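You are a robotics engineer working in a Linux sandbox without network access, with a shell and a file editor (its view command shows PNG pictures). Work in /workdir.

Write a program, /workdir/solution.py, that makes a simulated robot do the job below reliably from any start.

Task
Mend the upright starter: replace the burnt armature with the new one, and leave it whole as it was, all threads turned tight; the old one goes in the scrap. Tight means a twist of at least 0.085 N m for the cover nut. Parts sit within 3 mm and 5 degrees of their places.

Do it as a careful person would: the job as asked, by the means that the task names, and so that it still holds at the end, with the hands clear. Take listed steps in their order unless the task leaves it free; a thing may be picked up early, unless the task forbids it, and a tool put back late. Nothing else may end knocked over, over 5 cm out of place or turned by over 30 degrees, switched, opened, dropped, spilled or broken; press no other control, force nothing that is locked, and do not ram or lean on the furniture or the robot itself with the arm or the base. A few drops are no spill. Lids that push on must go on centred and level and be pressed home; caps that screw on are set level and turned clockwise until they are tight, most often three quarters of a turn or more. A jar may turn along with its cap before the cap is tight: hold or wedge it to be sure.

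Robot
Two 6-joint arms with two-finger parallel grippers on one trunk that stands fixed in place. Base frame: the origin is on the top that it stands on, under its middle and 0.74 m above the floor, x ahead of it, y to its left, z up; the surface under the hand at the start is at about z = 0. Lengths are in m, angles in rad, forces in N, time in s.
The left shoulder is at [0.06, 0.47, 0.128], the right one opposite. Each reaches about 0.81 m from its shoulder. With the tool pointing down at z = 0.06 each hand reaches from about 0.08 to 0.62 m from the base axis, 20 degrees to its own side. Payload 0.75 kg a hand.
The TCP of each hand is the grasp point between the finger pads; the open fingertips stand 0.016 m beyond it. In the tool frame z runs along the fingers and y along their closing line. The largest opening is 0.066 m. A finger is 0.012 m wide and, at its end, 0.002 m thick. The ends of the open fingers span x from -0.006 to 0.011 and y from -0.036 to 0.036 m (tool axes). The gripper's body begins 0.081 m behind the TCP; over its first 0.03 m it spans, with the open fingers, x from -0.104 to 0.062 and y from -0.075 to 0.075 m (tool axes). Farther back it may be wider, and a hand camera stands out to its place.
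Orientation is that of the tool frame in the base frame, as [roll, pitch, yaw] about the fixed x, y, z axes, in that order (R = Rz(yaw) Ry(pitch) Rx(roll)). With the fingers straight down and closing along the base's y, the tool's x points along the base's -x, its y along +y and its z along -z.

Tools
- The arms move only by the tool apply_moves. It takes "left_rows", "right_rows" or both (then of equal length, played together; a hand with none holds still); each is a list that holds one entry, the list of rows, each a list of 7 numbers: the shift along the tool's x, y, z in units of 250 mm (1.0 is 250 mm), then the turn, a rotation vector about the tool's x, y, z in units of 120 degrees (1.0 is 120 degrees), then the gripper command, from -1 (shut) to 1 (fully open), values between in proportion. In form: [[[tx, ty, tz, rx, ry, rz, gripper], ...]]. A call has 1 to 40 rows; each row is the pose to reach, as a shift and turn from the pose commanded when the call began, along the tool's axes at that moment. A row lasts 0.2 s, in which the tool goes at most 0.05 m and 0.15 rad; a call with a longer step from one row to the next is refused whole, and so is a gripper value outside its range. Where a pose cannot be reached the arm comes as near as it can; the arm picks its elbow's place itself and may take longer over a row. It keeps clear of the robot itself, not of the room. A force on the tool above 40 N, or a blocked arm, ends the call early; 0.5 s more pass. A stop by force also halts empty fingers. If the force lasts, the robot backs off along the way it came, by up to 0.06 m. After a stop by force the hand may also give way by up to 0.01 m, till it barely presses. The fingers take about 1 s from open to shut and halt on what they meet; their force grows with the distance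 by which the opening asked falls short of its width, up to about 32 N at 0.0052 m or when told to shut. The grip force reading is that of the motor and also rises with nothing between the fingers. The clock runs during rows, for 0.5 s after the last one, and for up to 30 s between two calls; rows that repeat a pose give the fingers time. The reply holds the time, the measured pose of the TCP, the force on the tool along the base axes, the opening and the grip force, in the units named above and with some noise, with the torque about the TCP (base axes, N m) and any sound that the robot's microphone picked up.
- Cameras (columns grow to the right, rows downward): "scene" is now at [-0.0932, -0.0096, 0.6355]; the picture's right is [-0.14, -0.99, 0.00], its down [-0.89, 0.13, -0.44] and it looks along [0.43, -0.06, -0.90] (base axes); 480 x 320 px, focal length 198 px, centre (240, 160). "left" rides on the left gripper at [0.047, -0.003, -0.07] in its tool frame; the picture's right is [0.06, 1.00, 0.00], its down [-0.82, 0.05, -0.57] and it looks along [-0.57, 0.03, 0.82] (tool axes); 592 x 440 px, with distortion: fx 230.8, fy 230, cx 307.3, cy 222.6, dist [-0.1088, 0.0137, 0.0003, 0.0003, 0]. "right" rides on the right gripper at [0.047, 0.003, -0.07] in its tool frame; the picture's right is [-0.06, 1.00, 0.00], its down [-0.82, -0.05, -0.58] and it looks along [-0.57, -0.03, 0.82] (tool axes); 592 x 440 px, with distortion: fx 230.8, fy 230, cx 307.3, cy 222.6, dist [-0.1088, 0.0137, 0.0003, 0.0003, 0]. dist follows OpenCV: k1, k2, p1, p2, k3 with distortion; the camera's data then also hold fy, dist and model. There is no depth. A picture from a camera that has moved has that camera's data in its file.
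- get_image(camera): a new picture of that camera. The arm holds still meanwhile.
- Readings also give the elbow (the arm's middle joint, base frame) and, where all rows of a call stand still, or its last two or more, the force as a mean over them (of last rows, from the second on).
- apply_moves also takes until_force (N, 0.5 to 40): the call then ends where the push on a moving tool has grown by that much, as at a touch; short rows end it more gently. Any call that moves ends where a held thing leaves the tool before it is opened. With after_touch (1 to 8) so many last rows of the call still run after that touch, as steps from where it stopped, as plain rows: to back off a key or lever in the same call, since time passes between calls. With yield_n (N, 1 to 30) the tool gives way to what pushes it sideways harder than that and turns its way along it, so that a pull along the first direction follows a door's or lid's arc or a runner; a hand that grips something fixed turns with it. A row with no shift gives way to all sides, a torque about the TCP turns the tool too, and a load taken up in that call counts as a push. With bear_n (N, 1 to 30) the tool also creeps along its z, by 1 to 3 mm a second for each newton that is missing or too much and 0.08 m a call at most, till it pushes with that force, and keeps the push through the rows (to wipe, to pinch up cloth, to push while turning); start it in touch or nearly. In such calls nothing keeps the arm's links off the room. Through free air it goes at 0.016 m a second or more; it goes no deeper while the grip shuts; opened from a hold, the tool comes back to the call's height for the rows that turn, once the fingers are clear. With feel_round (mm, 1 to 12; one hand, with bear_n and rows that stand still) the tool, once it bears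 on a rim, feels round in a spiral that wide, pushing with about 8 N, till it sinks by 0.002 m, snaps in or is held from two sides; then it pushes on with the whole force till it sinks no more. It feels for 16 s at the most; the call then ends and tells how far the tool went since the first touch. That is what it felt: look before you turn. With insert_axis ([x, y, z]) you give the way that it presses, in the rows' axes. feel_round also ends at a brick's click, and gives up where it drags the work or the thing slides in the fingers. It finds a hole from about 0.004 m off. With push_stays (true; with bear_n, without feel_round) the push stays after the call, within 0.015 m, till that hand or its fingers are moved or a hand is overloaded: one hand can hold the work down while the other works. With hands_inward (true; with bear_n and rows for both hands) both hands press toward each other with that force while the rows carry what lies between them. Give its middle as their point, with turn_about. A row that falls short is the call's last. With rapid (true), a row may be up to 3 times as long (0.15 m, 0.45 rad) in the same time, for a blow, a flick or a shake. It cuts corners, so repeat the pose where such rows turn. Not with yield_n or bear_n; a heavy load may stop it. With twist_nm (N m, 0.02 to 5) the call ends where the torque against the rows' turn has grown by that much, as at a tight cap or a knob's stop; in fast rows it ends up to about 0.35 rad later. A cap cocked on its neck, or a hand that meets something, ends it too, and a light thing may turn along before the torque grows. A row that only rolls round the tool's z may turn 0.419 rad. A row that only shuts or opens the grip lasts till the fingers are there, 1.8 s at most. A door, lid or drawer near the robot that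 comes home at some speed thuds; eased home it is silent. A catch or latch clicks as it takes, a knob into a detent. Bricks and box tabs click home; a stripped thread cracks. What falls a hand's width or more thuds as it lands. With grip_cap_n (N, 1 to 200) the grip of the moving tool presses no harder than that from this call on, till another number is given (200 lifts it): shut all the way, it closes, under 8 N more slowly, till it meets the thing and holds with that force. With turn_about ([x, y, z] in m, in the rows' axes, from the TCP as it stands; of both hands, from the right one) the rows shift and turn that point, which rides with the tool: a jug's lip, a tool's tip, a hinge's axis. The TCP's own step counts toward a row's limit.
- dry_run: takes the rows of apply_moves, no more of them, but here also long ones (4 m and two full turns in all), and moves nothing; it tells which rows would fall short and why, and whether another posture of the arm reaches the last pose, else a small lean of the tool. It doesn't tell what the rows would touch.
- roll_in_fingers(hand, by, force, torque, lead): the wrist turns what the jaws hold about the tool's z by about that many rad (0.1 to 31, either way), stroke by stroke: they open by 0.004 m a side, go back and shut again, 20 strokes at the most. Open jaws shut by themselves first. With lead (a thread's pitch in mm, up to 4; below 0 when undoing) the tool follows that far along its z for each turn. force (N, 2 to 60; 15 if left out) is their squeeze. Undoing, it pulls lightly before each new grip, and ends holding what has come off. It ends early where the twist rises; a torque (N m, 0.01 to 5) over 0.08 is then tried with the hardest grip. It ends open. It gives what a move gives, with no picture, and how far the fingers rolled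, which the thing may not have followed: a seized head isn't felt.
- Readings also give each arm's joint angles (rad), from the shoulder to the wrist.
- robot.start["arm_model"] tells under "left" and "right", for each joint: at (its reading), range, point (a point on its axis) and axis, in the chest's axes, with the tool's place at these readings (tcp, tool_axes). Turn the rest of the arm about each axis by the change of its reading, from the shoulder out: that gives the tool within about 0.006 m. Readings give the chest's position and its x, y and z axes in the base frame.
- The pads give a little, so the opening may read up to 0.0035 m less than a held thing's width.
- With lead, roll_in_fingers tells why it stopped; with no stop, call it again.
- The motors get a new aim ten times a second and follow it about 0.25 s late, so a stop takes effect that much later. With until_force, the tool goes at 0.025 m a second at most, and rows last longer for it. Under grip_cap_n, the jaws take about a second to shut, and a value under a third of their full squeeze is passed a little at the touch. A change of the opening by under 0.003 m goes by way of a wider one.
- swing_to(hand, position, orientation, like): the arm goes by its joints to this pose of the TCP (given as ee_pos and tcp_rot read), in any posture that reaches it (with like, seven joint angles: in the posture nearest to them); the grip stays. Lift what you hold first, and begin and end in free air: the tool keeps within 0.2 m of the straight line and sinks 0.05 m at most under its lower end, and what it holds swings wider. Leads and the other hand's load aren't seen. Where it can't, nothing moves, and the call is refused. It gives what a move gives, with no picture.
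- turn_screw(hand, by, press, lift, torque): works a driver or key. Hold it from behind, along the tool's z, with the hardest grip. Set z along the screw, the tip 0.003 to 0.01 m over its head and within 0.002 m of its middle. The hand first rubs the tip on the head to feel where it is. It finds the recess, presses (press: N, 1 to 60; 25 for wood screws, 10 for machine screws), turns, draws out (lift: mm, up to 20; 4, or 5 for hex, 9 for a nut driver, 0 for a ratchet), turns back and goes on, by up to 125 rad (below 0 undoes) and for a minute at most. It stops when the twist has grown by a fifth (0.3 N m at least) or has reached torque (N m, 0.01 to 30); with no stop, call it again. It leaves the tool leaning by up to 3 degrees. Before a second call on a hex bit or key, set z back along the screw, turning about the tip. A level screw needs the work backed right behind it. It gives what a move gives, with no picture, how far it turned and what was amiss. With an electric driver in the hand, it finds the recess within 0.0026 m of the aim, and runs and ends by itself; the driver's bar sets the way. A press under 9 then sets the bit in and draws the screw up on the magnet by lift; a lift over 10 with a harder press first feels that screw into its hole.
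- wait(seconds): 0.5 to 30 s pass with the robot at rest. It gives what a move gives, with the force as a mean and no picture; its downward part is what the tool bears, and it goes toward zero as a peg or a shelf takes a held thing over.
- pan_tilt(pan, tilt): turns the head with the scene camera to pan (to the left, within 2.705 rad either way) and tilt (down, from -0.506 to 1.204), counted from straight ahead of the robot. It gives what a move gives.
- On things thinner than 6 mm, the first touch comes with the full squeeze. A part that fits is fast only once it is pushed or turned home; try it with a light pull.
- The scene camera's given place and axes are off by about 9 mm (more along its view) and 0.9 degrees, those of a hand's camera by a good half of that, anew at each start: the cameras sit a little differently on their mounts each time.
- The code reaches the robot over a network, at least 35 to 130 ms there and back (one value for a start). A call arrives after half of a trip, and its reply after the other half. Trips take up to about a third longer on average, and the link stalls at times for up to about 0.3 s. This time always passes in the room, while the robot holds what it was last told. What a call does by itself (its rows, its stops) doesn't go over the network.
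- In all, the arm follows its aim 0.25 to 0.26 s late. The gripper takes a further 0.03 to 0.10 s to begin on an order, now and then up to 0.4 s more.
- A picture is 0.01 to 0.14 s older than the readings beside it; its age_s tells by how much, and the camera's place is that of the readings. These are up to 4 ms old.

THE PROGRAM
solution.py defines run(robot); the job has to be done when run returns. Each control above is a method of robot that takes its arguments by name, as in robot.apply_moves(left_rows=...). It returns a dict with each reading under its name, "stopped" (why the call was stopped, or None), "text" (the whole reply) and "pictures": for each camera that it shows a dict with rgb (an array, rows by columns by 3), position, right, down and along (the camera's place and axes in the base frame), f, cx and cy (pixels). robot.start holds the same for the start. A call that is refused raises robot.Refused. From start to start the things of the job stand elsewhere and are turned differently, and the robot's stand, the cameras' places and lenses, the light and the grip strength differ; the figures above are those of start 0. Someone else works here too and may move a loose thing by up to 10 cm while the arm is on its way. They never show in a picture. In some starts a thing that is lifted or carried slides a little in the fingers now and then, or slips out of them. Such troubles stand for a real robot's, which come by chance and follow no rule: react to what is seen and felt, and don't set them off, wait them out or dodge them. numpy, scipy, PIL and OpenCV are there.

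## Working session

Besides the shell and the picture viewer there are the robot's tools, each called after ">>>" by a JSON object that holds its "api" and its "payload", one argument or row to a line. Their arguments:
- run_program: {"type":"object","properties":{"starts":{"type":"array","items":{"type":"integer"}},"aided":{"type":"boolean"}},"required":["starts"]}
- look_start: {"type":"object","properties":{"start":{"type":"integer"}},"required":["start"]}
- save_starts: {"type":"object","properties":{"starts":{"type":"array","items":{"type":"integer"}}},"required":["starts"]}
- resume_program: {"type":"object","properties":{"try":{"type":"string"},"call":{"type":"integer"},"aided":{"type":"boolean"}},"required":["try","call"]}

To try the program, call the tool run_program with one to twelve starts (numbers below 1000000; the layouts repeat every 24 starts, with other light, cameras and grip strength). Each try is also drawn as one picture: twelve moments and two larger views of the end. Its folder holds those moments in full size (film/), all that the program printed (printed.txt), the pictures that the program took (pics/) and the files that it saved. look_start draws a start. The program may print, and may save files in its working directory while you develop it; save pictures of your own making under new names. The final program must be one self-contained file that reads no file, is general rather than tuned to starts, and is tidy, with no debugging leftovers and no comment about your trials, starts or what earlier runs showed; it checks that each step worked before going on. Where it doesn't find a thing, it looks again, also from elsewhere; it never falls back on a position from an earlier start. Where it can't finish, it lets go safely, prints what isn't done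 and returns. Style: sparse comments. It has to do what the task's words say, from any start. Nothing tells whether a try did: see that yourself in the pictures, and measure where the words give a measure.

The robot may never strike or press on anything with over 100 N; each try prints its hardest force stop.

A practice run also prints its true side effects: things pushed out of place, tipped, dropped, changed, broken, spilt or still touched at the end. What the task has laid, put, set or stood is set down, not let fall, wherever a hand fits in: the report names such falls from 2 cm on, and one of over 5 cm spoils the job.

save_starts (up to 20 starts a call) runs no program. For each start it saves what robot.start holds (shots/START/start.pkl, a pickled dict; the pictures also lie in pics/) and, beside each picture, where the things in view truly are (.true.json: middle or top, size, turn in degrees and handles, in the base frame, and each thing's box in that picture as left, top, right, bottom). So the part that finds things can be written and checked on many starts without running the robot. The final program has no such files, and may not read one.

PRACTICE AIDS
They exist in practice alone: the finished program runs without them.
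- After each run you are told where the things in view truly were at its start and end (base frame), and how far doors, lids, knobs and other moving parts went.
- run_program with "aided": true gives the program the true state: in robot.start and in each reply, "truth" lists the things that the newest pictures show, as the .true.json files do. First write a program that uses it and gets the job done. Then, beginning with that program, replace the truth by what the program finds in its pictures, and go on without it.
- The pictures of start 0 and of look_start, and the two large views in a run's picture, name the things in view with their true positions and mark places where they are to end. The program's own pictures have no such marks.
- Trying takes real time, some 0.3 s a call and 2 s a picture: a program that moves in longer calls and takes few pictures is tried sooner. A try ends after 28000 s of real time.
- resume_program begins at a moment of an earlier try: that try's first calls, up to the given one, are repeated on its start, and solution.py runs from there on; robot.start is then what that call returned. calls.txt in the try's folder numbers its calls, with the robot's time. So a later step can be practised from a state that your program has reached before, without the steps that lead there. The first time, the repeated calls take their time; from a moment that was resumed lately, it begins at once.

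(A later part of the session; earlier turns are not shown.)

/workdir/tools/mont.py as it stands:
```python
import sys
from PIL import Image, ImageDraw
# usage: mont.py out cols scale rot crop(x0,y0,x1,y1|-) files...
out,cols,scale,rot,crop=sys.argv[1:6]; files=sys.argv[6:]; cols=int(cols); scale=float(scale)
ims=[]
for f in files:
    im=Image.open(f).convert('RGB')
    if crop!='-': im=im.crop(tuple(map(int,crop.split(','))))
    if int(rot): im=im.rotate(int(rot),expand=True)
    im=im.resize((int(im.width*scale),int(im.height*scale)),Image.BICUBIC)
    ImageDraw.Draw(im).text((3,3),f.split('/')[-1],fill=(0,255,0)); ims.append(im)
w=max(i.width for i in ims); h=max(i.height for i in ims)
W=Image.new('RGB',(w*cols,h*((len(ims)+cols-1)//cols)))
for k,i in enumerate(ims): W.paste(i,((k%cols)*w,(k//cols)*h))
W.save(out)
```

>>> {"api": "run_program", "payload": {
  "starts": [0],
  "aided": true
}}

```text
start 0: the program ran to its end; ended at 105 s after 114 calls; force stops 0; side effects: none; picture: runs/004_start0/film.png
truly, at the start (base frame, m): starter housing middle [0.208, 0.123, 0.079], turned -69.0 degrees; starter can middle [0.208, 0.123, 0.086], turned -69.0 degrees; new armature middle [0.35, 0.058, 0.018], turned 170.0 degrees; brush plate middle [0.208, 0.123, 0.118], turned -69.0 degrees; starter end cover middle [0.208, 0.123, 0.134], turned -69.0 degrees; cover nut middle [0.196, 0.155, 0.152], turned -69.0 degrees; cover nut middle [0.221, 0.09, 0.152], turned -69.0 degrees; scrap top [0.275, -0.336, 0.004], turned -81.0 degrees; armature block middle [0.193, -0.132, 0.02], turned -69.0 degrees; starter leaflet middle [0.48, 0.024, 0.133], turned -89.0 degrees; pressure plate middle [0.363, 0.435, 0.032], turned -80.0 degrees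; steel plate middle [0.223, 0.435, 0.021], turned -94.0 degrees; scrap tray middle [0.275, -0.336, 0.018], turned -81.0 degrees; ribbed plate rest middle [0.293, 0.505, 0.01], turned -90.0 degrees
truly, at the end (base frame, m): starter housing middle [0.208, 0.123, 0.079], turned -69.0 degrees; starter can middle [0.208, 0.123, 0.086], turned -69.0 degrees; new armature middle [0.35, 0.058, 0.018], turned 170.0 degrees; brush plate middle [0.208, 0.123, 0.118], turned -69.0 degrees; starter end cover middle [0.208, 0.123, 0.134], turned -69.0 degrees; cover nut middle [0.196, 0.155, 0.152], turned -69.0 degrees; scrap top [0.275, -0.336, 0.004], turned -81.0 degrees; starter leaflet middle [0.48, 0.024, 0.133], turned -89.0 degrees; scrap tray middle [0.275, -0.336, 0.018], turned -81.0 degrees; armature block middle [0.193, -0.132, 0.02], turned -69.0 degrees; pressure plate middle [0.363, 0.435, 0.032], turned -80.0 degrees
1.2 -1.8  3.9] T [ 0.04  0.11 -0.07] op 0.0661 ff 0.1 q [ 1.169  0.068  0.     1.618 -0.003  1.452  0.744]
top left t 74.2 p [0.2088 0.1218 0.227 ] dp [ 0.8 -1.2 -3. ] dR [ 0.36 -0.19 -0.59] F [ 2.6 -5.   1.2] T [ 0.06  0.12 -0.11] op 0.0661 ff 0.2 q [ 1.169  0.066  0.     1.494 -0.005  1.585  2.309]
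top left t 75.4 p [0.2093 0.1222 0.188 ] dp [ 1.3 -0.8  3. ] dR [-0.18 -0.4  -0.42] F [ 0.5 -3.9  3.3] T [ 0.06 -0.04 -0.1 ] op 0.0661 ff 0.2 q [ 1.169  0.066  0.     1.623 -0.005  1.447  2.313]
top left t 78.5 p [0.2083 0.1233 0.226 ] dp [ 0.3  0.3 -4. ] dR [ 0.76 -0.07 -2.91] F [ 0.1  0.6 -1.7] T [ 0.06  0.12 -0.12] op 0.0661 ff 0.0 q [ 1.169  0.066  0.     1.497 -0.005  1.588  3.056]
top left t 79.7 p [0.2094 0.1221 0.1877] dp [ 1.4 -0.9  2.7] dR [-0.29 -0.38 -2.79] F [ 0.7 -3.4  3. ] T [ 0.08 -0.01 -0.1 ] op 0.0661 ff 0.1 q [ 1.168  0.066  0.     1.625 -0.005  1.442  3.058]
side left t 85.2 p [0.1542 0.1033 0.1545] dp [2.2148 1.8021 4.5   ] dR [-0.34 -0.12 -2.4 ] F [ 2.1 -0.7  3.4] T [ 0.07  0.11 -0.08] op 0.0661 ff 0.0 q [ 1.473  0.12   0.     1.696 -0.298  1.395  1.861]
side left t 86.2 p [0.1545 0.1034 0.1144] dp [2.5148 1.9021 4.4   ] dR [-0.32 -0.18 -2.28] F [ 0.8 -0.9  3. ] T [ 0.05  0.13 -0.08] op 0.0661 ff 0.1 q [ 1.471  0.161  0.     1.782 -0.307  1.274  1.899]
side left t 90.8 p [0.1544 0.1487 0.1537] dp [1.2127 1.2958 3.7   ] dR [-0.3  -0.18 -2.57] F [-0.4 -1.6  2.7] T [ 0.11  0.06 -0.09] op 0.0661 ff 0.1 q [ 1.433 -0.162  0.     2.035 -0.278  1.105  1.073]
side left t 91.7 p [0.1549 0.1474 0.1153] dp [ 1.7127 -0.0042  5.3   ] dR [-0.23 -0.27 -2.65] F [-0.9 -1.   3.5] T [ 0.05  0.08 -0.08] op 0.0661 ff 0.1 q [ 1.431 -0.11   0.     2.117 -0.302  0.976  1.115]
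side left t 96.2 p [0.1894 0.1785 0.154 ] dp [ 2.9021 -0.5148  4.    ] dR [-0.38 -0.46 -2.61] F [-0.9 -1.4  3.3] T [ 0.11 -0.01  0.03] op 0.0661 ff 0.1 q [ 1.133 -0.29   0.     2.159  0.038  0.965 -0.134]
side left t 97.2 p [0.1905 0.1782 0.1149] dp [ 4.0021 -0.8148  4.9   ] dR [-0.53 -0.4  -2.42] F [ 0.1 -2.4  3.7] T [ 0.08 -0.01  0.06] op 0.0661 ff 0.0 q [ 1.131 -0.236  0.     2.248  0.044  0.82  -0.143]
arm left t 102.5 p [0.3111 0.0531 0.1132] dp [ 1.1 -4.9 -6.8] dR [ 0.84  0.78 -2.34] F [  6.3 -11.2  -0.5] T [ 0.02  0.08 -0.05] op 0.0661 ff 0.0 q [ 1.098  0.422  0.     1.375 -0.176  1.267  1.101]
arm left t 103.7 p [0.3286 0.0502 0.0749] dp [-1.4 -7.8  4.9] dR [-0.71 -0.16 -2.07] F [ 0.  -1.8  3.9] T [0.01 0.13 0.11] op 0.0661 ff 0.1 q [ 1.068  0.476  0.     1.422 -0.183  1.134  1.101]
```

```bash
cd /workdir; ls runs
```

```text
003_start0
004_start0
```

```bash
cd /workdir; python3 -c "
import pickle,numpy as np
np.set_printoptions(precision=1,suppress=True,linewidth=200)
D=pickle.load(open('runs/004_start0/fr.pkl','rb'))
q0=D[0][1]
for tag,qc,qm,qr,F,T,t in D: print(tag,t,(qc-q0)*1000,(qm-q0)*1000,'err',(qc-qm)*1000,'rd',(qr-qm)*1000,F,T*100)
"; ls runs/004_start0/pics/*.png
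```

```text
a 3.4 [0. 0. 0. 0. 0. 0.] [ -4.5   0.1 -10.2  -3.8   6.3 -11.6] err [ 4.5 -0.1 10.2  3.8 -6.3 11.6] rd [ 0.8  0.1  0.2  0.8 -2.1 -0.5] [ 2.3 -4.1  4.5] [ 11.  -3. -10.]
ramp 4.2 [-0. -0.  0. -0. -0.  0.] [-4.2 -0.  -9.3 -3.8  5.6 -6.4] err [ 4.2  0.   9.3  3.8 -5.6  6.4] rd [ 0.6  0.2  1.4  0.8 -1.4 -0.8] [ 1.4 -3.2  3.3] [  3.  -4. -11.]
ramp 5.1 [4. 4. 4. 4. 4. 4.] [-3.5  0.1 -3.4 -1.9  1.7 -3.6] err [7.5 3.9 7.4 5.9 2.3 7.6] rd [-0.1  0.1  0.5  1.9  1.5 -1.6] [ 1.7 -2.7  3.3] [ 4. -7. -8.]
ramp 5.8 [8. 8. 8. 8. 8. 8.] [ 3.2  1.   2.1 -0.3  5.5  3.3] err [4.8 7.  5.9 8.3 2.5 4.7] rd [ 0.1 -0.8  0.   0.3 -1.4 -1.5] [0.4 0.5 1.8] [-12.  -3.  -6.]
ramp 6.7 [12. 12. 12. 12. 12. 12.] [ 6.3  7.9  4.6  4.3 12.2  6.5] err [ 5.7  4.1  7.4  7.7 -0.2  5.5] rd [-0.9 -0.7 -0.6  0.7 -1.1 -1.7] [-0.1  1.4  1.8] [ -3. -13. -11.]
ramp 7.5 [16. 16. 16. 16. 16. 16.] [14.   9.3  8.6  6.3 13.8 14.3] err [2.  6.7 7.4 9.7 2.2 1.7] rd [ 0.4 -0.1  0.4  0.7 -0.7 -0.4] [ 0.9 -1.9  3.4] [ -1.  -4. -13.]
ramp 8.4 [20. 20. 20. 20. 20. 20.] [15.  13.6 11.7 11.1 16.5 15.4] err [5.  6.4 8.3 8.9 3.5 4.6] rd [ 0.3 -1.4  1.3  0.9 -1.3  0.5] [ 1.3 -0.3  3.6] [  2.  -6. -11.]
ramp 9.2 [24. 24. 24. 24. 24. 24.] [18.7 17.9 15.1 18.2 19.9 21.1] err [5.3 6.1 8.9 5.8 4.1 2.9] rd [ 0.7  0.3  1.   0.8 -1.8 -2.2] [ 1.1 -1.4  3.3] [ -9. -11. -14.]
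ramp 10.0 [28. 28. 28. 28. 28. 28.] [22.8 21.7 20.1 20.2 25.  25. ] err [5.2 6.3 7.9 7.8 3.  3. ] rd [-0.4 -0.5 -0.1  0.8  0.1 -0.2] [ 1.1 -1.5  3.9] [ -8. -11.  -9.]
ramp 10.8 [32. 32. 32. 32. 32. 32.] [25.9 24.  27.3 25.3 25.5 27. ] err [6.1 8.  4.7 6.7 6.5 5. ] rd [ 0.4 -0.8  0.7  0.7 -0.3  0.8] [ 1.3 -0.8  4.1] [-11. -15. -11.]
ramp 11.6 [28. 28. 28. 28. 28. 28.] [26.4 26.9 26.4 23.3 30.6 28.4] err [ 1.6  1.1  1.6  4.7 -2.6 -0.4] rd [-0.  -0.6  1.7  0.7 -1.4 -0.6] [-0.9  2.4 -0.3] [-2.  8. -9.]
ramp 12.5 [24. 24. 24. 24. 24. 24.] [25.1 26.5 27.  24.2 25.4 26.1] err [-1.1 -2.5 -3.  -0.2 -1.4 -2.1] rd [ 1.3 -0.3  1.1 -0.2 -1.3  1.7] [-0.1  2.2 -1.8] [ 6. 10.  3.]
ramp 13.3 [20. 20. 20. 20. 20. 20.] [27.1 26.5 26.2 15.5 21.  29.2] err [-7.1 -6.5 -6.2  4.5 -1.  -9.2] rd [-0.8 -0.3  1.9  1.5 -0.9 -1.3] [-1.8  3.3 -4.1] [-5.  7.  6.]
ramp 14.1 [16. 16. 16. 16. 16. 16.] [24.8 26.  25.  13.3 17.8 26.9] err [ -8.8 -10.   -9.    2.7  -1.8 -10.9] rd [-0.4  0.2  0.1  0.7  0.3 -1. ] [-1.5  2.1 -3.7] [ 7. 11.  7.]
ramp 15.0 [12. 12. 12. 12. 12. 12.] [19.4 25.1 19.9 10.1 12.7 20.5] err [ -7.4 -13.1  -7.9   1.9  -0.7  -8.5] rd [-0.   0.1  0.1 -0.1  0.4 -1.7] [-1.5  0.2 -4.4] [ 6.  9. 12.]
ramp 15.8 [8. 8. 8. 8. 8. 8.] [12.8 22.5 18.3  7.9  9.9 15. ] err [ -4.8 -14.5 -10.3   0.1  -1.9  -7. ] rd [ 1.5  0.7 -0.3  1.1  0.2 -1.1] [-1.2  0.  -4.2] [ 6.  1. 11.]
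ramp 16.7 [4. 4. 4. 4. 4. 4.] [10.5 19.6 12.   2.1  5.1 11.6] err [ -6.5 -15.6  -8.    1.9  -1.1  -7.6] rd [-0.2 -1.4  1.1  0.9 -1.  -0.8] [-1.4  0.4 -5.6] [-1.  8. 12.]
ramp 17.5 [-0. -0.  0.  0. -0. -0.] [ 9.7 13.9 10.  -4.7  0.6  9.6] err [ -9.7 -13.9 -10.    4.7  -0.6  -9.6] rd [-1.3  0.3 -0.9  2.7  0.5 -0.8] [-0.7 -0.1 -5.1] [3. 9. 9.]
ramp 18.3 [-4. -4. -4. -4. -4. -4.] [ 5.3  9.6  6.7 -9.4 -3.9  5.1] err [ -9.3 -13.6 -10.7   5.4  -0.1  -9.1] rd [ 0.  -0.4  0.4  2.4  0.1 -1.2] [-1.  -0.4 -3.2] [ 6.  9. 11.]
ramp 19.1 [-8. -8. -8. -8. -8. -8.] [  0.3   6.    3.2 -14.  -10.3  -0.3] err [ -8.3 -14.  -11.2   6.    2.3  -7.7] rd [ 0.1 -0.8 -1.1  2.   0.4 -1.9] [-0.8 -0.4 -5. ] [ 8. 10. 13.]
ramp 19.9 [-12. -12. -12. -12. -12. -12.] [ -2.4   1.6  -2.6 -16.5 -12.3  -3.2] err [ -9.6 -13.6  -9.4   4.5   0.3  -8.8] rd [ 0.8  0.6 -0.4  0.5  1.4  0.1] [-1.  -0.9 -4.3] [ 7. 14. 12.]
ramp 20.8 [-16. -16. -16. -16. -16. -16.] [ -7.4  -3.   -4.5 -21.9 -18.1  -8.6] err [ -8.6 -13.  -11.5   5.9   2.1  -7.4] rd [-1.3  1.2 -0.4  0.9  1.2 -0.5] [-0.6 -0.6 -4.4] [ 6. 12. 12.]
ramp 21.6 [-20. -20. -20. -20. -20. -20.] [-10.9  -8.   -9.  -24.3 -18.8 -12.5] err [ -9.1 -12.  -11.    4.3  -1.2  -7.5] rd [-1.8  1.2  1.1  1.3 -1.1  0.3] [-2.4 -0.3 -3.4] [ 3. 11. 11.]
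ramp 22.4 [-24. -24. -24. -24. -24. -24.] [-16.5 -11.  -13.2 -27.5 -24.9 -16.6] err [ -7.5 -13.  -10.8   3.5   0.9  -7.4] rd [-1.1  1.2 -0.8  1.5  0.  -2.5] [-1.3  0.8 -4.4] [ 7. 16. 14.]
ramp 23.2 [-28. -28. -28. -28. -28. -28.] [-21.3 -15.  -16.5 -27.6 -29.8 -21.6] err [ -6.7 -13.  -11.5  -0.4   1.8  -6.4] rd [ 0.6  1.2 -0.5 -0.4  0.9 -2.6] [-0.5 -1.1 -3.7] [ 5. 12.  8.]
ramp 24.1 [-32. -32. -32. -32. -32. -32.] [-22.6 -14.6 -28.5 -35.9 -26.8 -26.1] err [ -9.4 -17.4  -3.5   3.9  -5.2  -5.9] rd [-0.  -1.2  0.6  0.9 -0.  -2.1] [-0.6 -0.1 -4.7] [-9.  7. 11.]
ramp 24.9 [-32. -32. -32. -32. -32. -32.] [-23.7 -14.2 -30.  -35.8 -25.8 -27.2] err [ -8.3 -17.8  -2.    3.8  -6.2  -4.8] rd [-1.  -1.6  1.   0.8 -1.1 -1. ] [-0.6 -1.5 -2.8] [ 8. 11. 12.]
ramp 25.7 [-28. -28. -28. -28. -28. -28.] [-24.6 -16.4 -28.8 -35.5 -28.8 -28.1] err [ -3.4 -11.6   0.8   7.5   0.8   0.1] rd [-0.1 -0.4 -0.2  0.5 -0.  -0.1] [ 0.8 -3.3 -1.8] [-9.  0.  3.]
ramp 26.6 [-24. -24. -24. -24. -24. -24.] [-24.2 -15.9 -29.1 -35.6 -27.  -27.8] err [ 0.2 -8.1  5.1 11.6  3.   3.8] rd [-0.4 -0.9  0.1  0.6  0.1 -0.4] [ 2.9 -4.4  2.6] [ -5. -13.  -8.]
ramp 27.4 [-20. -20. -20. -20. -20. -20.] [-21.2 -15.8 -28.7 -29.3 -19.9 -24.1] err [ 1.2 -4.2  8.7  9.3 -0.1  4.1] rd [ 0.6 -1.   0.7  1.3 -1.9 -2.1] [ 2.3 -3.9  4.3] [-7. -2. -9.]
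ramp 28.2 [-16. -16. -16. -16. -16. -16.] [-19.2 -16.5 -19.9 -24.8 -20.7 -21.4] err [3.2 0.5 3.9 8.8 4.7 5.4] rd [-0.5 -0.3  0.9  0.8 -1.1 -1.8] [ 2.  -1.8  3.2] [  0.  -4. -11.]
ramp 29.0 [-12. -12. -12. -12. -12. -12.] [-14.1 -16.6 -16.3 -22.4 -18.9 -16. ] err [ 2.1  4.6  4.3 10.4  6.9  4. ] rd [-1.5 -0.2 -0.6  1.4  1.1 -1.1] [ 2.6 -2.8  3.8] [  7.  -4. -11.]
ramp 29.8 [-8. -8. -8. -8. -8. -8.] [-11.2 -13.8 -16.4 -13.9 -13.1 -12.3] err [3.2 5.8 8.4 5.9 5.1 4.3] rd [ 0.5  0.  -0.5  1.9  2.2 -1.9] [ 2.4 -0.7  3.1] [ -7. -12. -10.]
ramp 30.7 [-4. -4. -4. -4. -4. -4.] [ -6.8  -3.7 -14.2 -13.   -5.3  -7.6] err [ 2.8 -0.3 10.2  9.   1.3  3.6] rd [ 0.1 -1.1 -0.8  1.   1.5 -1.6] [0.7 0.  2.6] [ -9. -13.  -9.]
ramp 31.5 [-0. -0.  0. -0. -0.  0.] [ -3.5  -1.3 -12.7  -8.5  -0.   -3.9] err [ 3.5  1.3 12.7  8.5  0.   3.9] rd [-0.2 -0.5  0.7  1.5  1.1 -1.2] [1.8 0.5 2.3] [ -9. -14.  -9.]
hold 32.3 [-0. -0.  0. -0. -0.  0.] [ -3.2  -0.8 -12.6  -8.5   0.5  -3.7] err [ 3.2  0.8 12.6  8.5 -0.5  3.7] rd [-0.5 -1.   0.7  1.5  0.7 -1.5] [ 1.5 -0.1  2.5] [-11. -17. -12.]
hold 33.1 [-0. -0.  0. -0. -0.  0.] [ -2.9  -0.9 -12.1  -8.5   0.1  -3.4] err [ 2.9  0.9 12.1  8.5 -0.1  3.4] rd [-0.7 -0.9  0.2  1.5  1.  -1.7] [1.2 0.  2.9] [ -9. -12. -12.]
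hold 33.9 [-0. -0.  0. -0. -0.  0.] [ -2.8  -1.4 -10.8  -8.5  -0.7  -3.3] err [ 2.8  1.4 10.8  8.5  0.7  3.3] rd [-0.8 -0.4  0.9  1.5  1.8 -1.9] [0.9 1.1 2.6] [ -9. -10. -12.]
wait 37.5 [-0. -0.  0. -0. -0.  0.] [-2.3 -1.  -9.1 -8.7  1.1 -2.7] err [ 2.3  1.   9.1  8.7 -1.1  2.7] rd [-1.4 -0.8 -0.8  1.7  0.  -2.4] [ 0.6 -0.2  1. ] [ -6. -10. -10.]
rand 38.4 [ 1.9 -2.   9.6  1.6 -8.   5.4] [-2.1  0.  -2.  -6.7 -4.9 -2.4] err [ 4.  -2.  11.6  8.3 -3.2  7.8] rd [ 0.5  0.2  1.1 -0.3 -1.  -0.8] [ 1.7 -2.6  4.5] [ 12.  -2. -13.]
rand 39.2 [ 19.6  14.2 -10.6 -19.   -9.3   0.6] [ 17.4   8.9  -0.  -22.9 -11.3  -0.5] err [  2.2   5.3 -10.5   4.    1.9   1.1] rd [-0.   0.3  0.1  1.9  0.4 -1.6] [-2.9  8.3 -4.9] [ 7. 12. -4.]
rand 40.0 [-34.9  -3.3 -18.7 -11.   -8.2  -4.7] [-30.6   7.1  -9.4 -17.5 -10.9  -2.5] err [ -4.3 -10.3  -9.3   6.5   2.8  -2.2] rd [-1.   0.2  1.5  1.5  0.1  0.3] [-1.4  2.2 -5.7] [-11. -12.  13.]
rand 40.8 [  6.2  15.6  -1.9  20.5 -10.    5.3] [  4.1  13.9 -11.9  14.4 -12.1  -2. ] err [ 2.   1.7 10.   6.1  2.1  7.3] rd [-0.8  0.3 -0.1  1.6  1.2 -0.1] [ 0.8 -0.2  3.7] [  9. -11. -15.]
rand 41.6 [ 13.6   1.4 -11.2 -13.8  -6.9   3.3] [ 10.7  14.4 -12.1 -15.7 -11.4   3. ] err [  2.8 -12.9   0.9   1.9   4.5   0.3] rd [-0.4 -0.2  0.1  1.7 -1.4 -1.2] [ 3.1 -6.   0.8] [ -2.   3. -10.]
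rand 42.5 [-15.1  -3.1  -2.4   8.1   3.2   5.3] [ -5.9  12.7 -10.4  -2.2   2.2   2. ] err [ -9.2 -15.9   8.   10.3   1.    3.3] rd [ 0.3 -0.5  0.5  0.2  0.9 -0.2] [ 3.  -6.9  2.1] [ -8. -10.  -8.]
rand 43.3 [ -9.8  -1.9  11.8  22.4 -18.9  22.7] [ -6.3  11.    1.2  16.  -13.4  15.4] err [ -3.5 -12.9  10.6   6.4  -5.4   7.3] rd [ 0.6  0.2  0.9 -0.  -1.4 -1.6] [ 4.3 -9.   3.9] [ 14.  -2. -11.]
rand 44.1 [20.2 11.7  4.  -4.7 21.9 29.4] [16.1 10.6  4.2 -9.3  9.7 25.9] err [ 4.   1.1 -0.2  4.6 12.2  3.5] rd [-0.8  0.6 -0.1  0.3  0.4 -1. ] [ 4.  -3.8  2.9] [-13.   2.  -9.]
rand 44.9 [ 27.   19.7   5.4 -18.1  -0.1   9.8] [ 25.1  17.5   4.3 -24.5   5.4  19.4] err [ 2.   2.2  1.1  6.4 -5.5 -9.5] rd [-0.7  0.7 -0.2  0.5  0.7 -0.5] [-2.3  4.2 -0.2] [10.  9. 14.]
rand 45.7 [-19.3   5.9   6.4  10.4 -17.8  -9.9] [-15.   16.6   5.7   2.9 -20.6  -2.8] err [ -4.4 -10.6   0.8   7.5   2.8  -7.1] rd [-0.7 -0.4  0.4  0.1  0.7 -0.4] [ 3.3 -6.7  1.2] [14. -3.  9.]
rand 46.5 [ -6.5 -17.5  26.1  -7.4   4.9  -3.9] [-12.6  -4.   17.8  -7.6   1.5  -1.8] err [  6.  -13.6   8.3   0.2   3.4  -2.1] rd [-0.1  1.2  0.3  0.6 -0.4 -1.4] [ 4.3 -9.2  3.4] [-16.   3.   6.]
rand 47.3 [ 23.8  19.8   9.5 -33.1   0.8  10.3] [ 20.1  13.3  18.9 -33.    1.4   6.5] err [ 3.6  6.5 -9.4 -0.  -0.6  3.8] rd [-0.8  0.9 -0.8  0.   1.7  0.3] [-3.4  8.6 -5. ] [ -3.   5. -14.]
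rand 48.2 [ 15.1  -9.3  27.3 -19.8  -9.9  14. ] [ 21.7   5.   18.1 -32.4  -8.3  12.8] err [ -6.6 -14.3   9.2  12.6  -1.6   1.3] rd [-0.3  0.2 -0.1  1.4 -1.6 -1.9] [ 4.1 -8.9  2.5] [  8.  -2. -10.]
rand 49.0 [  0.7  30.    2.8  -9.5  -5.7 -16.4] [  5.7  23.5  15.9 -15.5  -8.5 -10.4] err [ -5.    6.6 -13.1   6.    2.8  -5.9] rd [-0.4  1.7 -1.9 -0.5  0.6 -1.7] [-4.2  8.  -5.1] [ -4. -12.   8.]
rand 49.9 [-19.2   9.5   8.7  19.4 -11.3  25.3] [-10.8  24.4  13.6   9.5 -11.2  17.4] err [ -8.4 -15.   -4.9   9.9  -0.1   7.9] rd [-1.9  0.8  0.5  0.5 -1.6 -1.6] [ 1.1 -1.4 -3.7] [  2.  -7. -11.]
rand 50.7 [ -4.3  23.6  -6.5 -11.    3.7  15.5] [ -9.   24.1   5.1 -12.4   0.2  21.8] err [  4.6  -0.5 -11.6   1.4   3.5  -6.3] rd [ 0.3  1.1  1.   2.4 -1.1 -1. ] [-1.6  6.2 -5. ] [-15.   0.   3.]
rand 51.5 [  2.4  -8.8 -20.1 -21.    7.5  14.8] [ -2.2   7.  -12.7 -21.1   7.   21.6] err [  4.6 -15.8  -7.4   0.    0.5  -6.8] rd [ 0.6  0.2 -1.2  2.1  1.1 -2.8] [-0.5 -0.3 -5. ] [-14.  -3.  11.]
rand 52.3 [ -2.5 -16.1  13.1 -19.2 -10.7   9.3] [ -2.1  -2.8   3.7 -22.9  -9.9  19.8] err [ -0.4 -13.4   9.4   3.7  -0.8 -10.5] rd [ 0.4 -0.   0.4  1.9 -1.  -2. ] [ 3.7 -9.3  3.1] [-12.   6.   5.]
rand 53.2 [-33.8   5.8  -8.7   1.6  -1.1   3. ] [-29.   -2.5   4.5  -4.9  -5.7   3.8] err [ -4.8   8.3 -13.2   6.5   4.6  -0.8] rd [-0.7 -0.3 -0.4  1.9 -0.1 -2. ] [-3.9  8.1 -5.3] [-8. -8.  5.]
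rand 54.0 [ 10.4 -11.4  21.3  10.9  12.7  17.5] [ 9.9  0.5 14.6  1.5  7.6 14. ] err [  0.6 -11.9   6.7   9.4   5.1   3.5] rd [ 0.5 -0.3 -0.5  0.5  0.6 -2.1] [ 4.6 -9.   3. ] [-12. -12.  -8.]
rand 54.8 [ 11.8  12.7   1.1 -21.4  -2.  -11.5] [  9.    6.9  12.3 -19.7  -2.3  -3.6] err [  2.9   5.8 -11.1  -1.7   0.3  -7.9] rd [-0.6  0.4  0.8  0.7 -0.6  0.5] [-3.5  8.7 -4. ] [ 6. 16. 13.]
rand 55.7 [-21.3   3.9  -8.5 -15.4 -15.6   4. ] [-15.4   6.6  -0.1 -22.9 -10.9  -2.4] err [-5.9 -2.7 -8.4  7.4 -4.7  6.4] rd [-0.2 -1.4  0.2  1.9  0.1 -0.7] [-3.8  6.7 -4.6] [ 9. -1. -7.]
rand 56.5 [ 5.4 19.8 -0.2 15.6 21.  17.3] [ 3.5 13.5  1.9  4.2 17.3 10.8] err [ 1.8  6.3 -2.1 11.5  3.8  6.5] rd [-0.2  2.7 -1.9  0.8  0.9  0.1] [-0.8  4.9 -1.1] [-10. -12. -12.]
rand 57.3 [-35.5  18.4   5.1   6.4   5.6   5.7] [-28.2  15.2  -0.1   1.3   9.5   9.9] err [-7.3  3.2  5.2  5.  -3.9 -4.1] rd [ 0.6 -1.   0.1  0.7  0.7  0.9] [-2.4  1.9  1.5] [ 5. 12.  0.]
rand 58.1 [  4.8  -5.4 -28.5  -1.6 -12.1  16.2] [  2.9   7.8 -15.7  -4.5 -11.8  12.7] err [  1.9 -13.2 -12.8   2.9  -0.3   3.5] rd [ 0.4 -0.6  0.8  1.5  0.9 -0.9] [ 0.1  0.5 -4.3] [  7.  10. -16.]
runs/004_start0/pics/000_left.png
runs/004_start0/pics/000_right.png
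runs/004_start0/pics/000_scene.png
runs/004_start0/pics/077_left.png
runs/004_start0/pics/079_left.png
runs/004_start0/pics/083_left.png
runs/004_start0/pics/085_left.png
runs/004_start0/pics/089_left.png
runs/004_start0/pics/091_left.png
runs/004_start0/pics/095_left.png
runs/004_start0/pics/097_left.png
runs/004_start0/pics/100_left.png
runs/004_start0/pics/103_left.png
runs/004_start0/pics/108_left.png
runs/004_start0/pics/110_left.png
runs/004_start0/pics/115_left.png
runs/004_start0/pics/117_left.png
runs/004_start0/pics/122_left.png
runs/004_start0/pics/124_left.png
runs/004_start0/pics/129_left.png
runs/004_start0/pics/131_left.png
```

```bash
cd /workdir/runs/004_start0/pics; python3 ../../../tools/mont.py /workdir/tmp/a.png 3 2 180 150,20,460,330 077_left.png 079_left.png 083_left.png 085_left.png 091_left.png 097_left.png; python3 ../../../tools/mont.py /workdir/tmp/b.png 3 2 180 150,0,460,400 108_left.png 110_left.png 115_left.png 117_left.png 122_left.png 124_left.png
```

```text
(no output)
```

View /workdir/tmp/a.png

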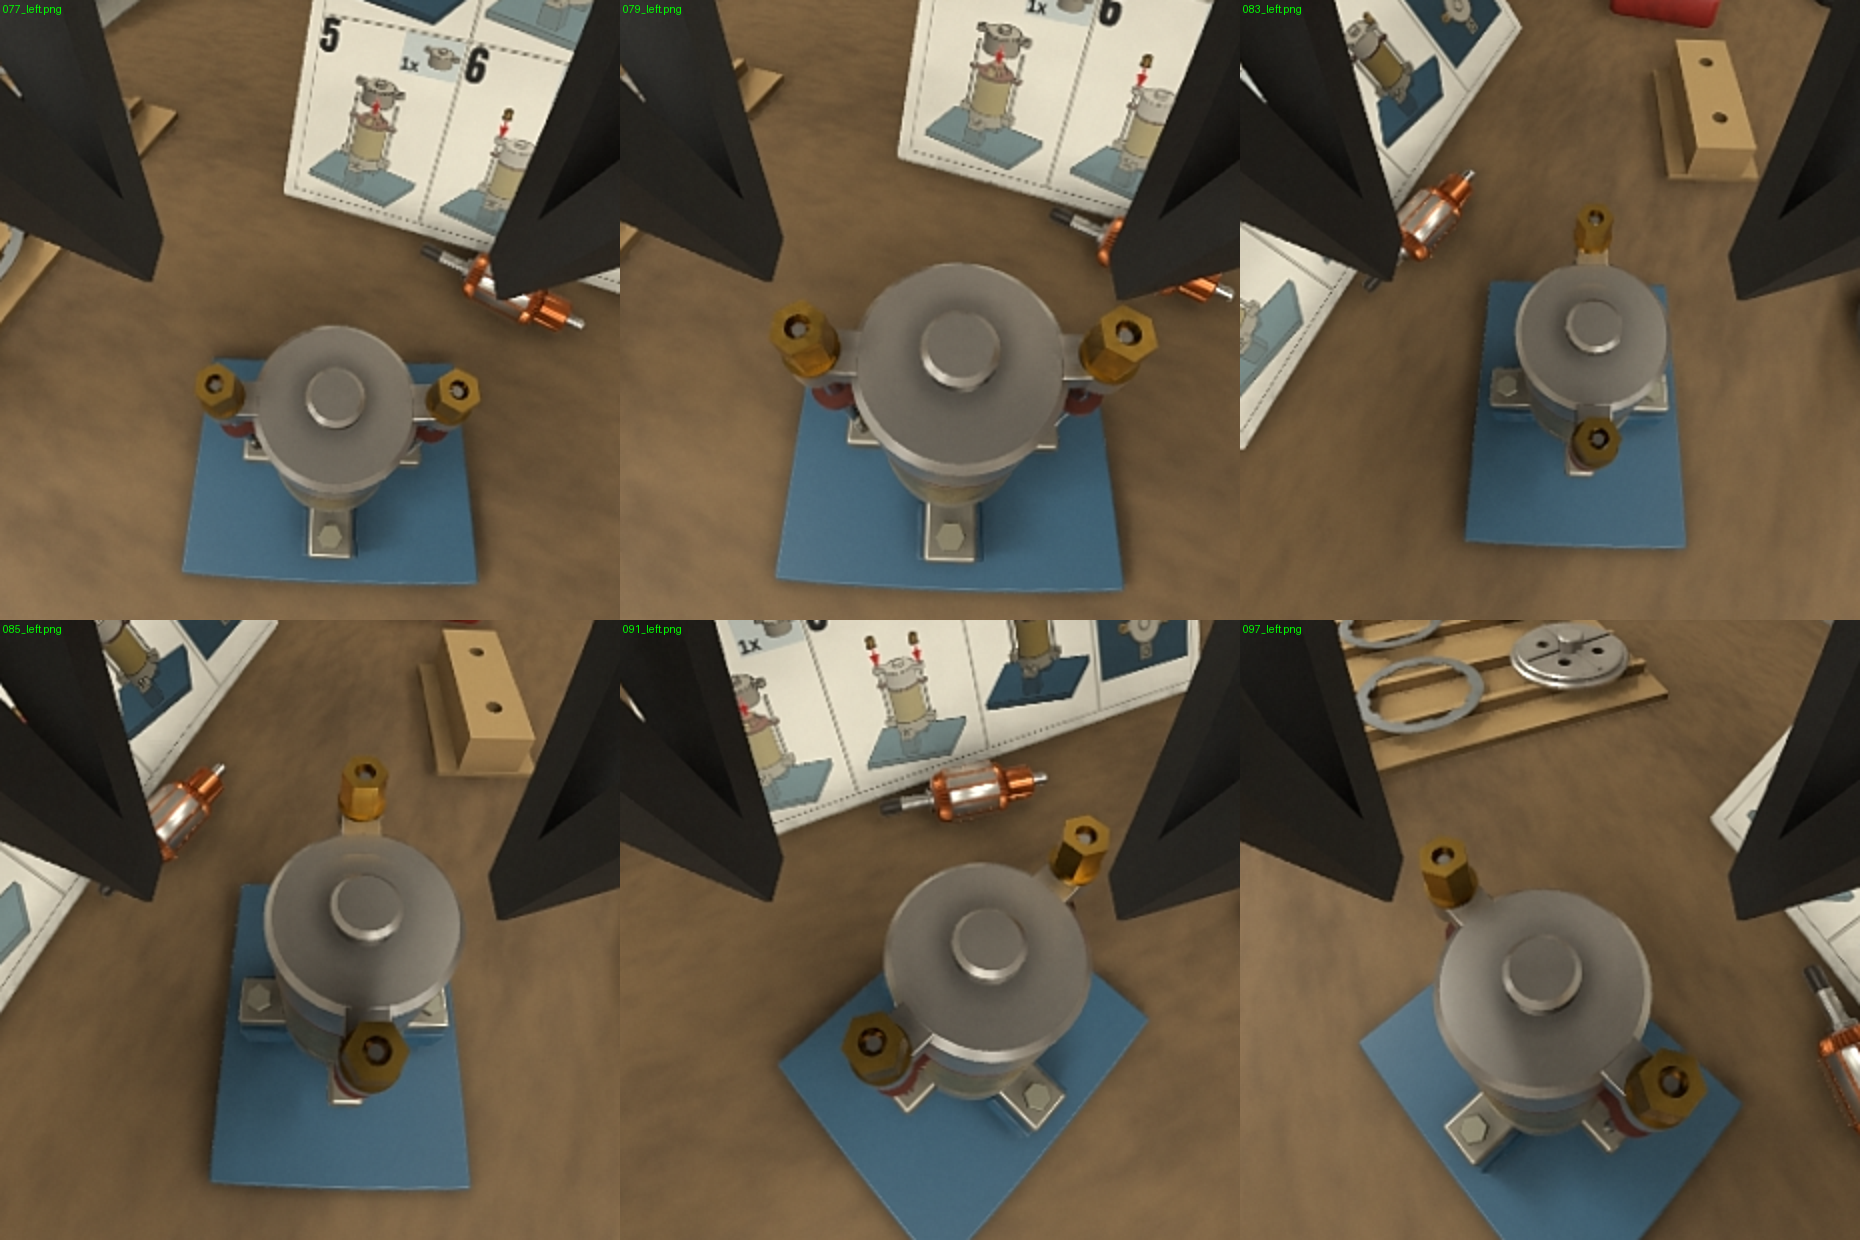

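View /workdir/tmp/b.png

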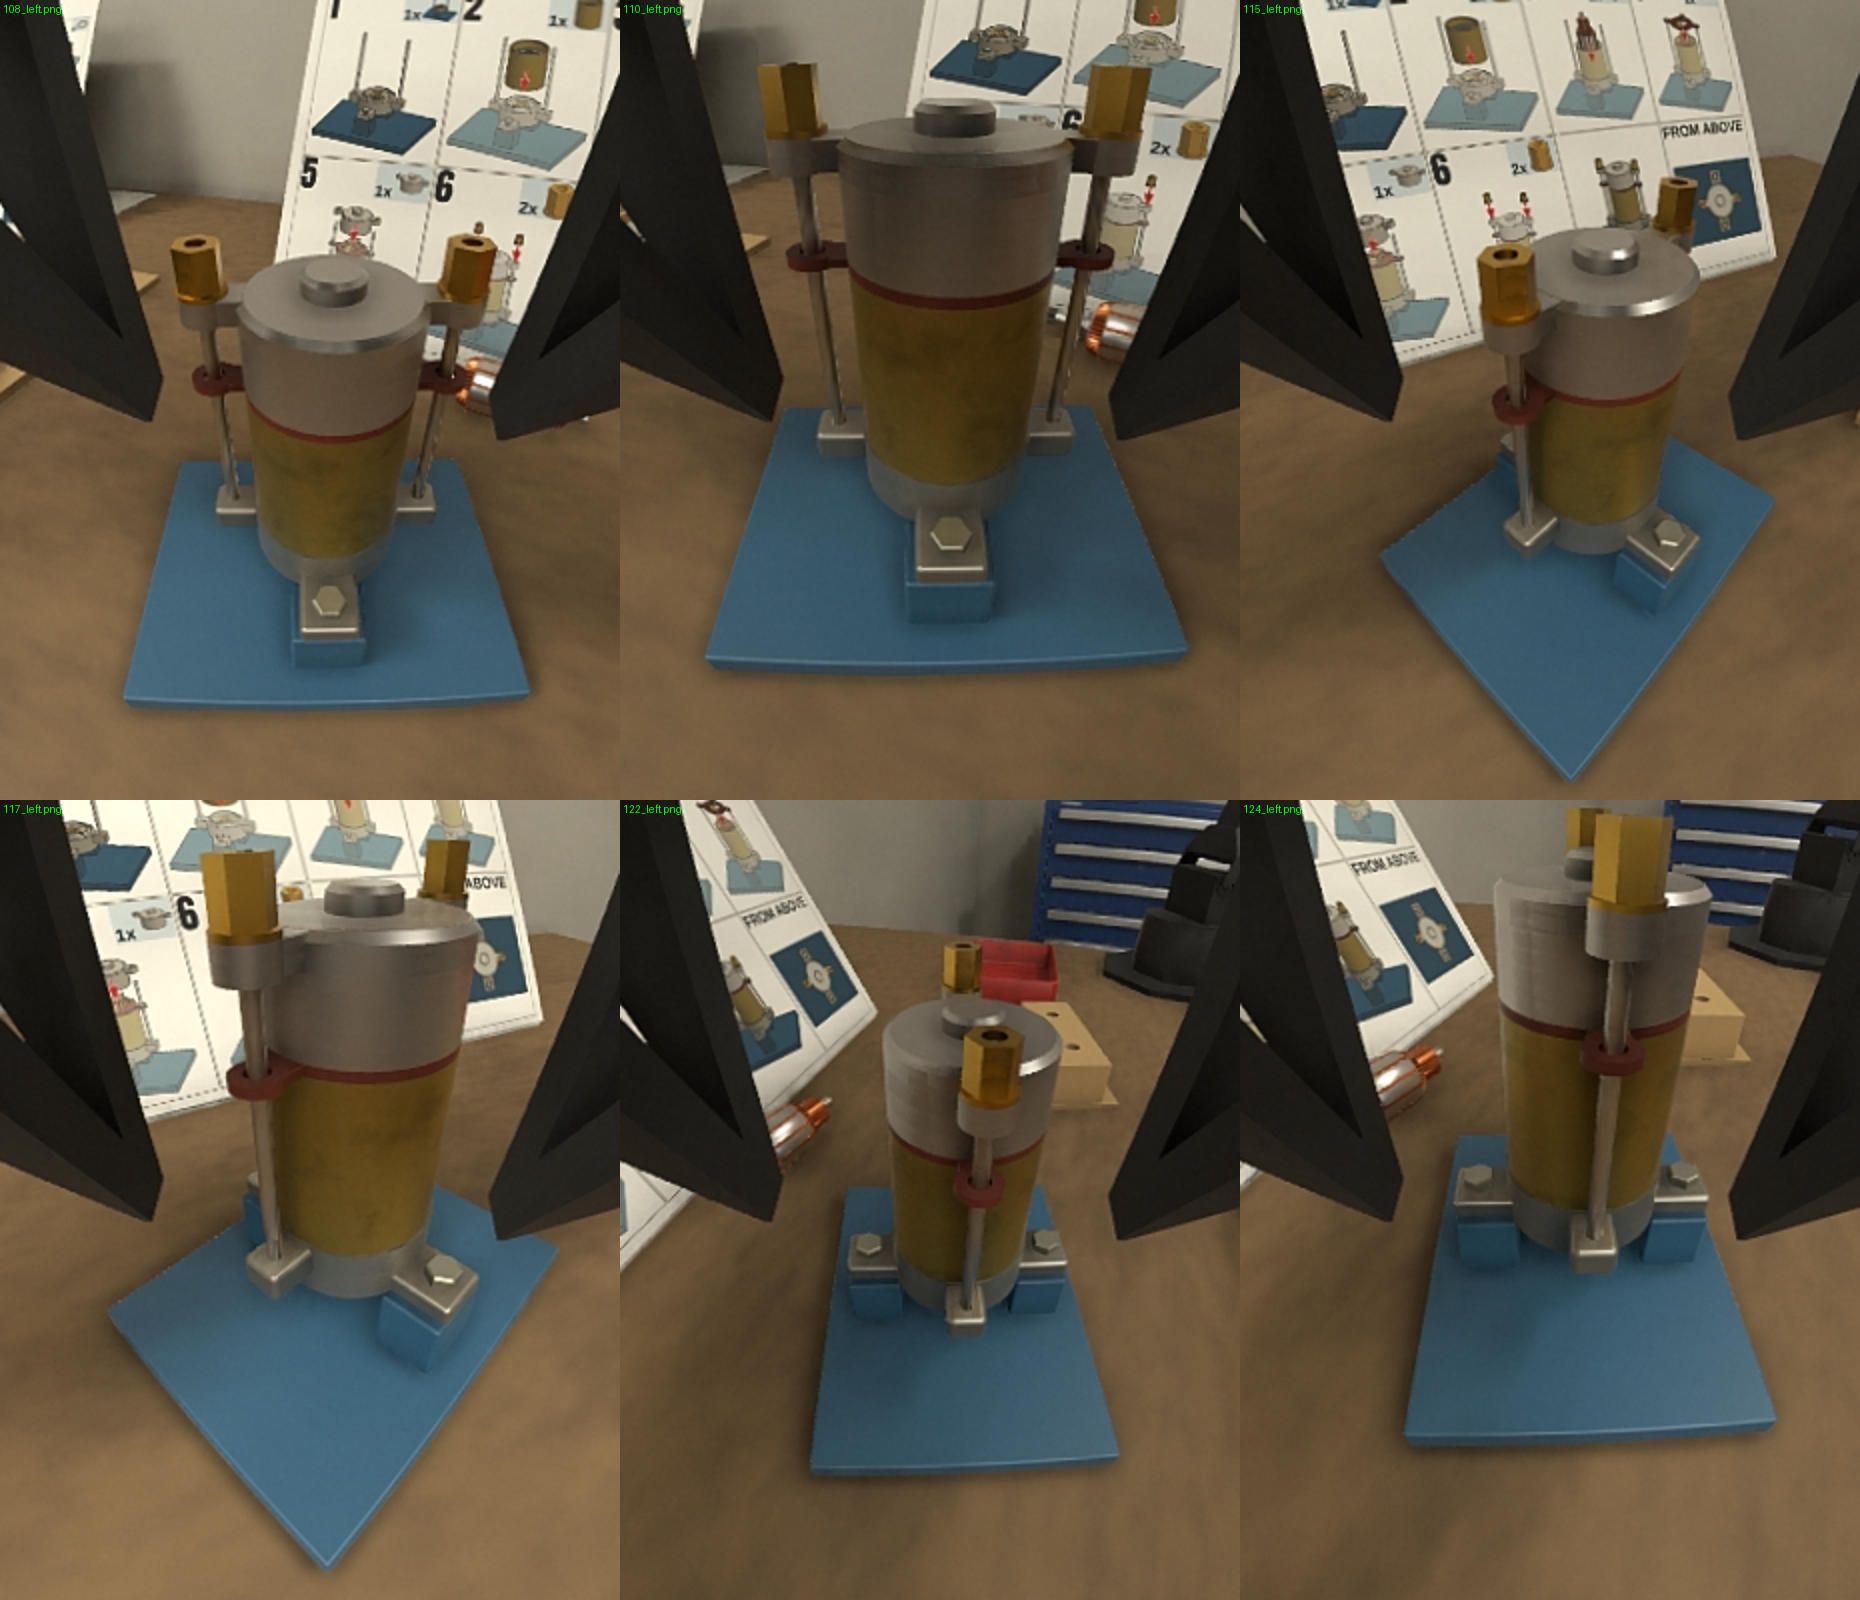

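```bash
cd /workdir/runs/004_start0/pics; python3 ../../../tools/mont.py /workdir/tmp/a.png 2 2.2 180 100,20,520,330 129_left.png 131_left.png
```

```text
(no output)
```

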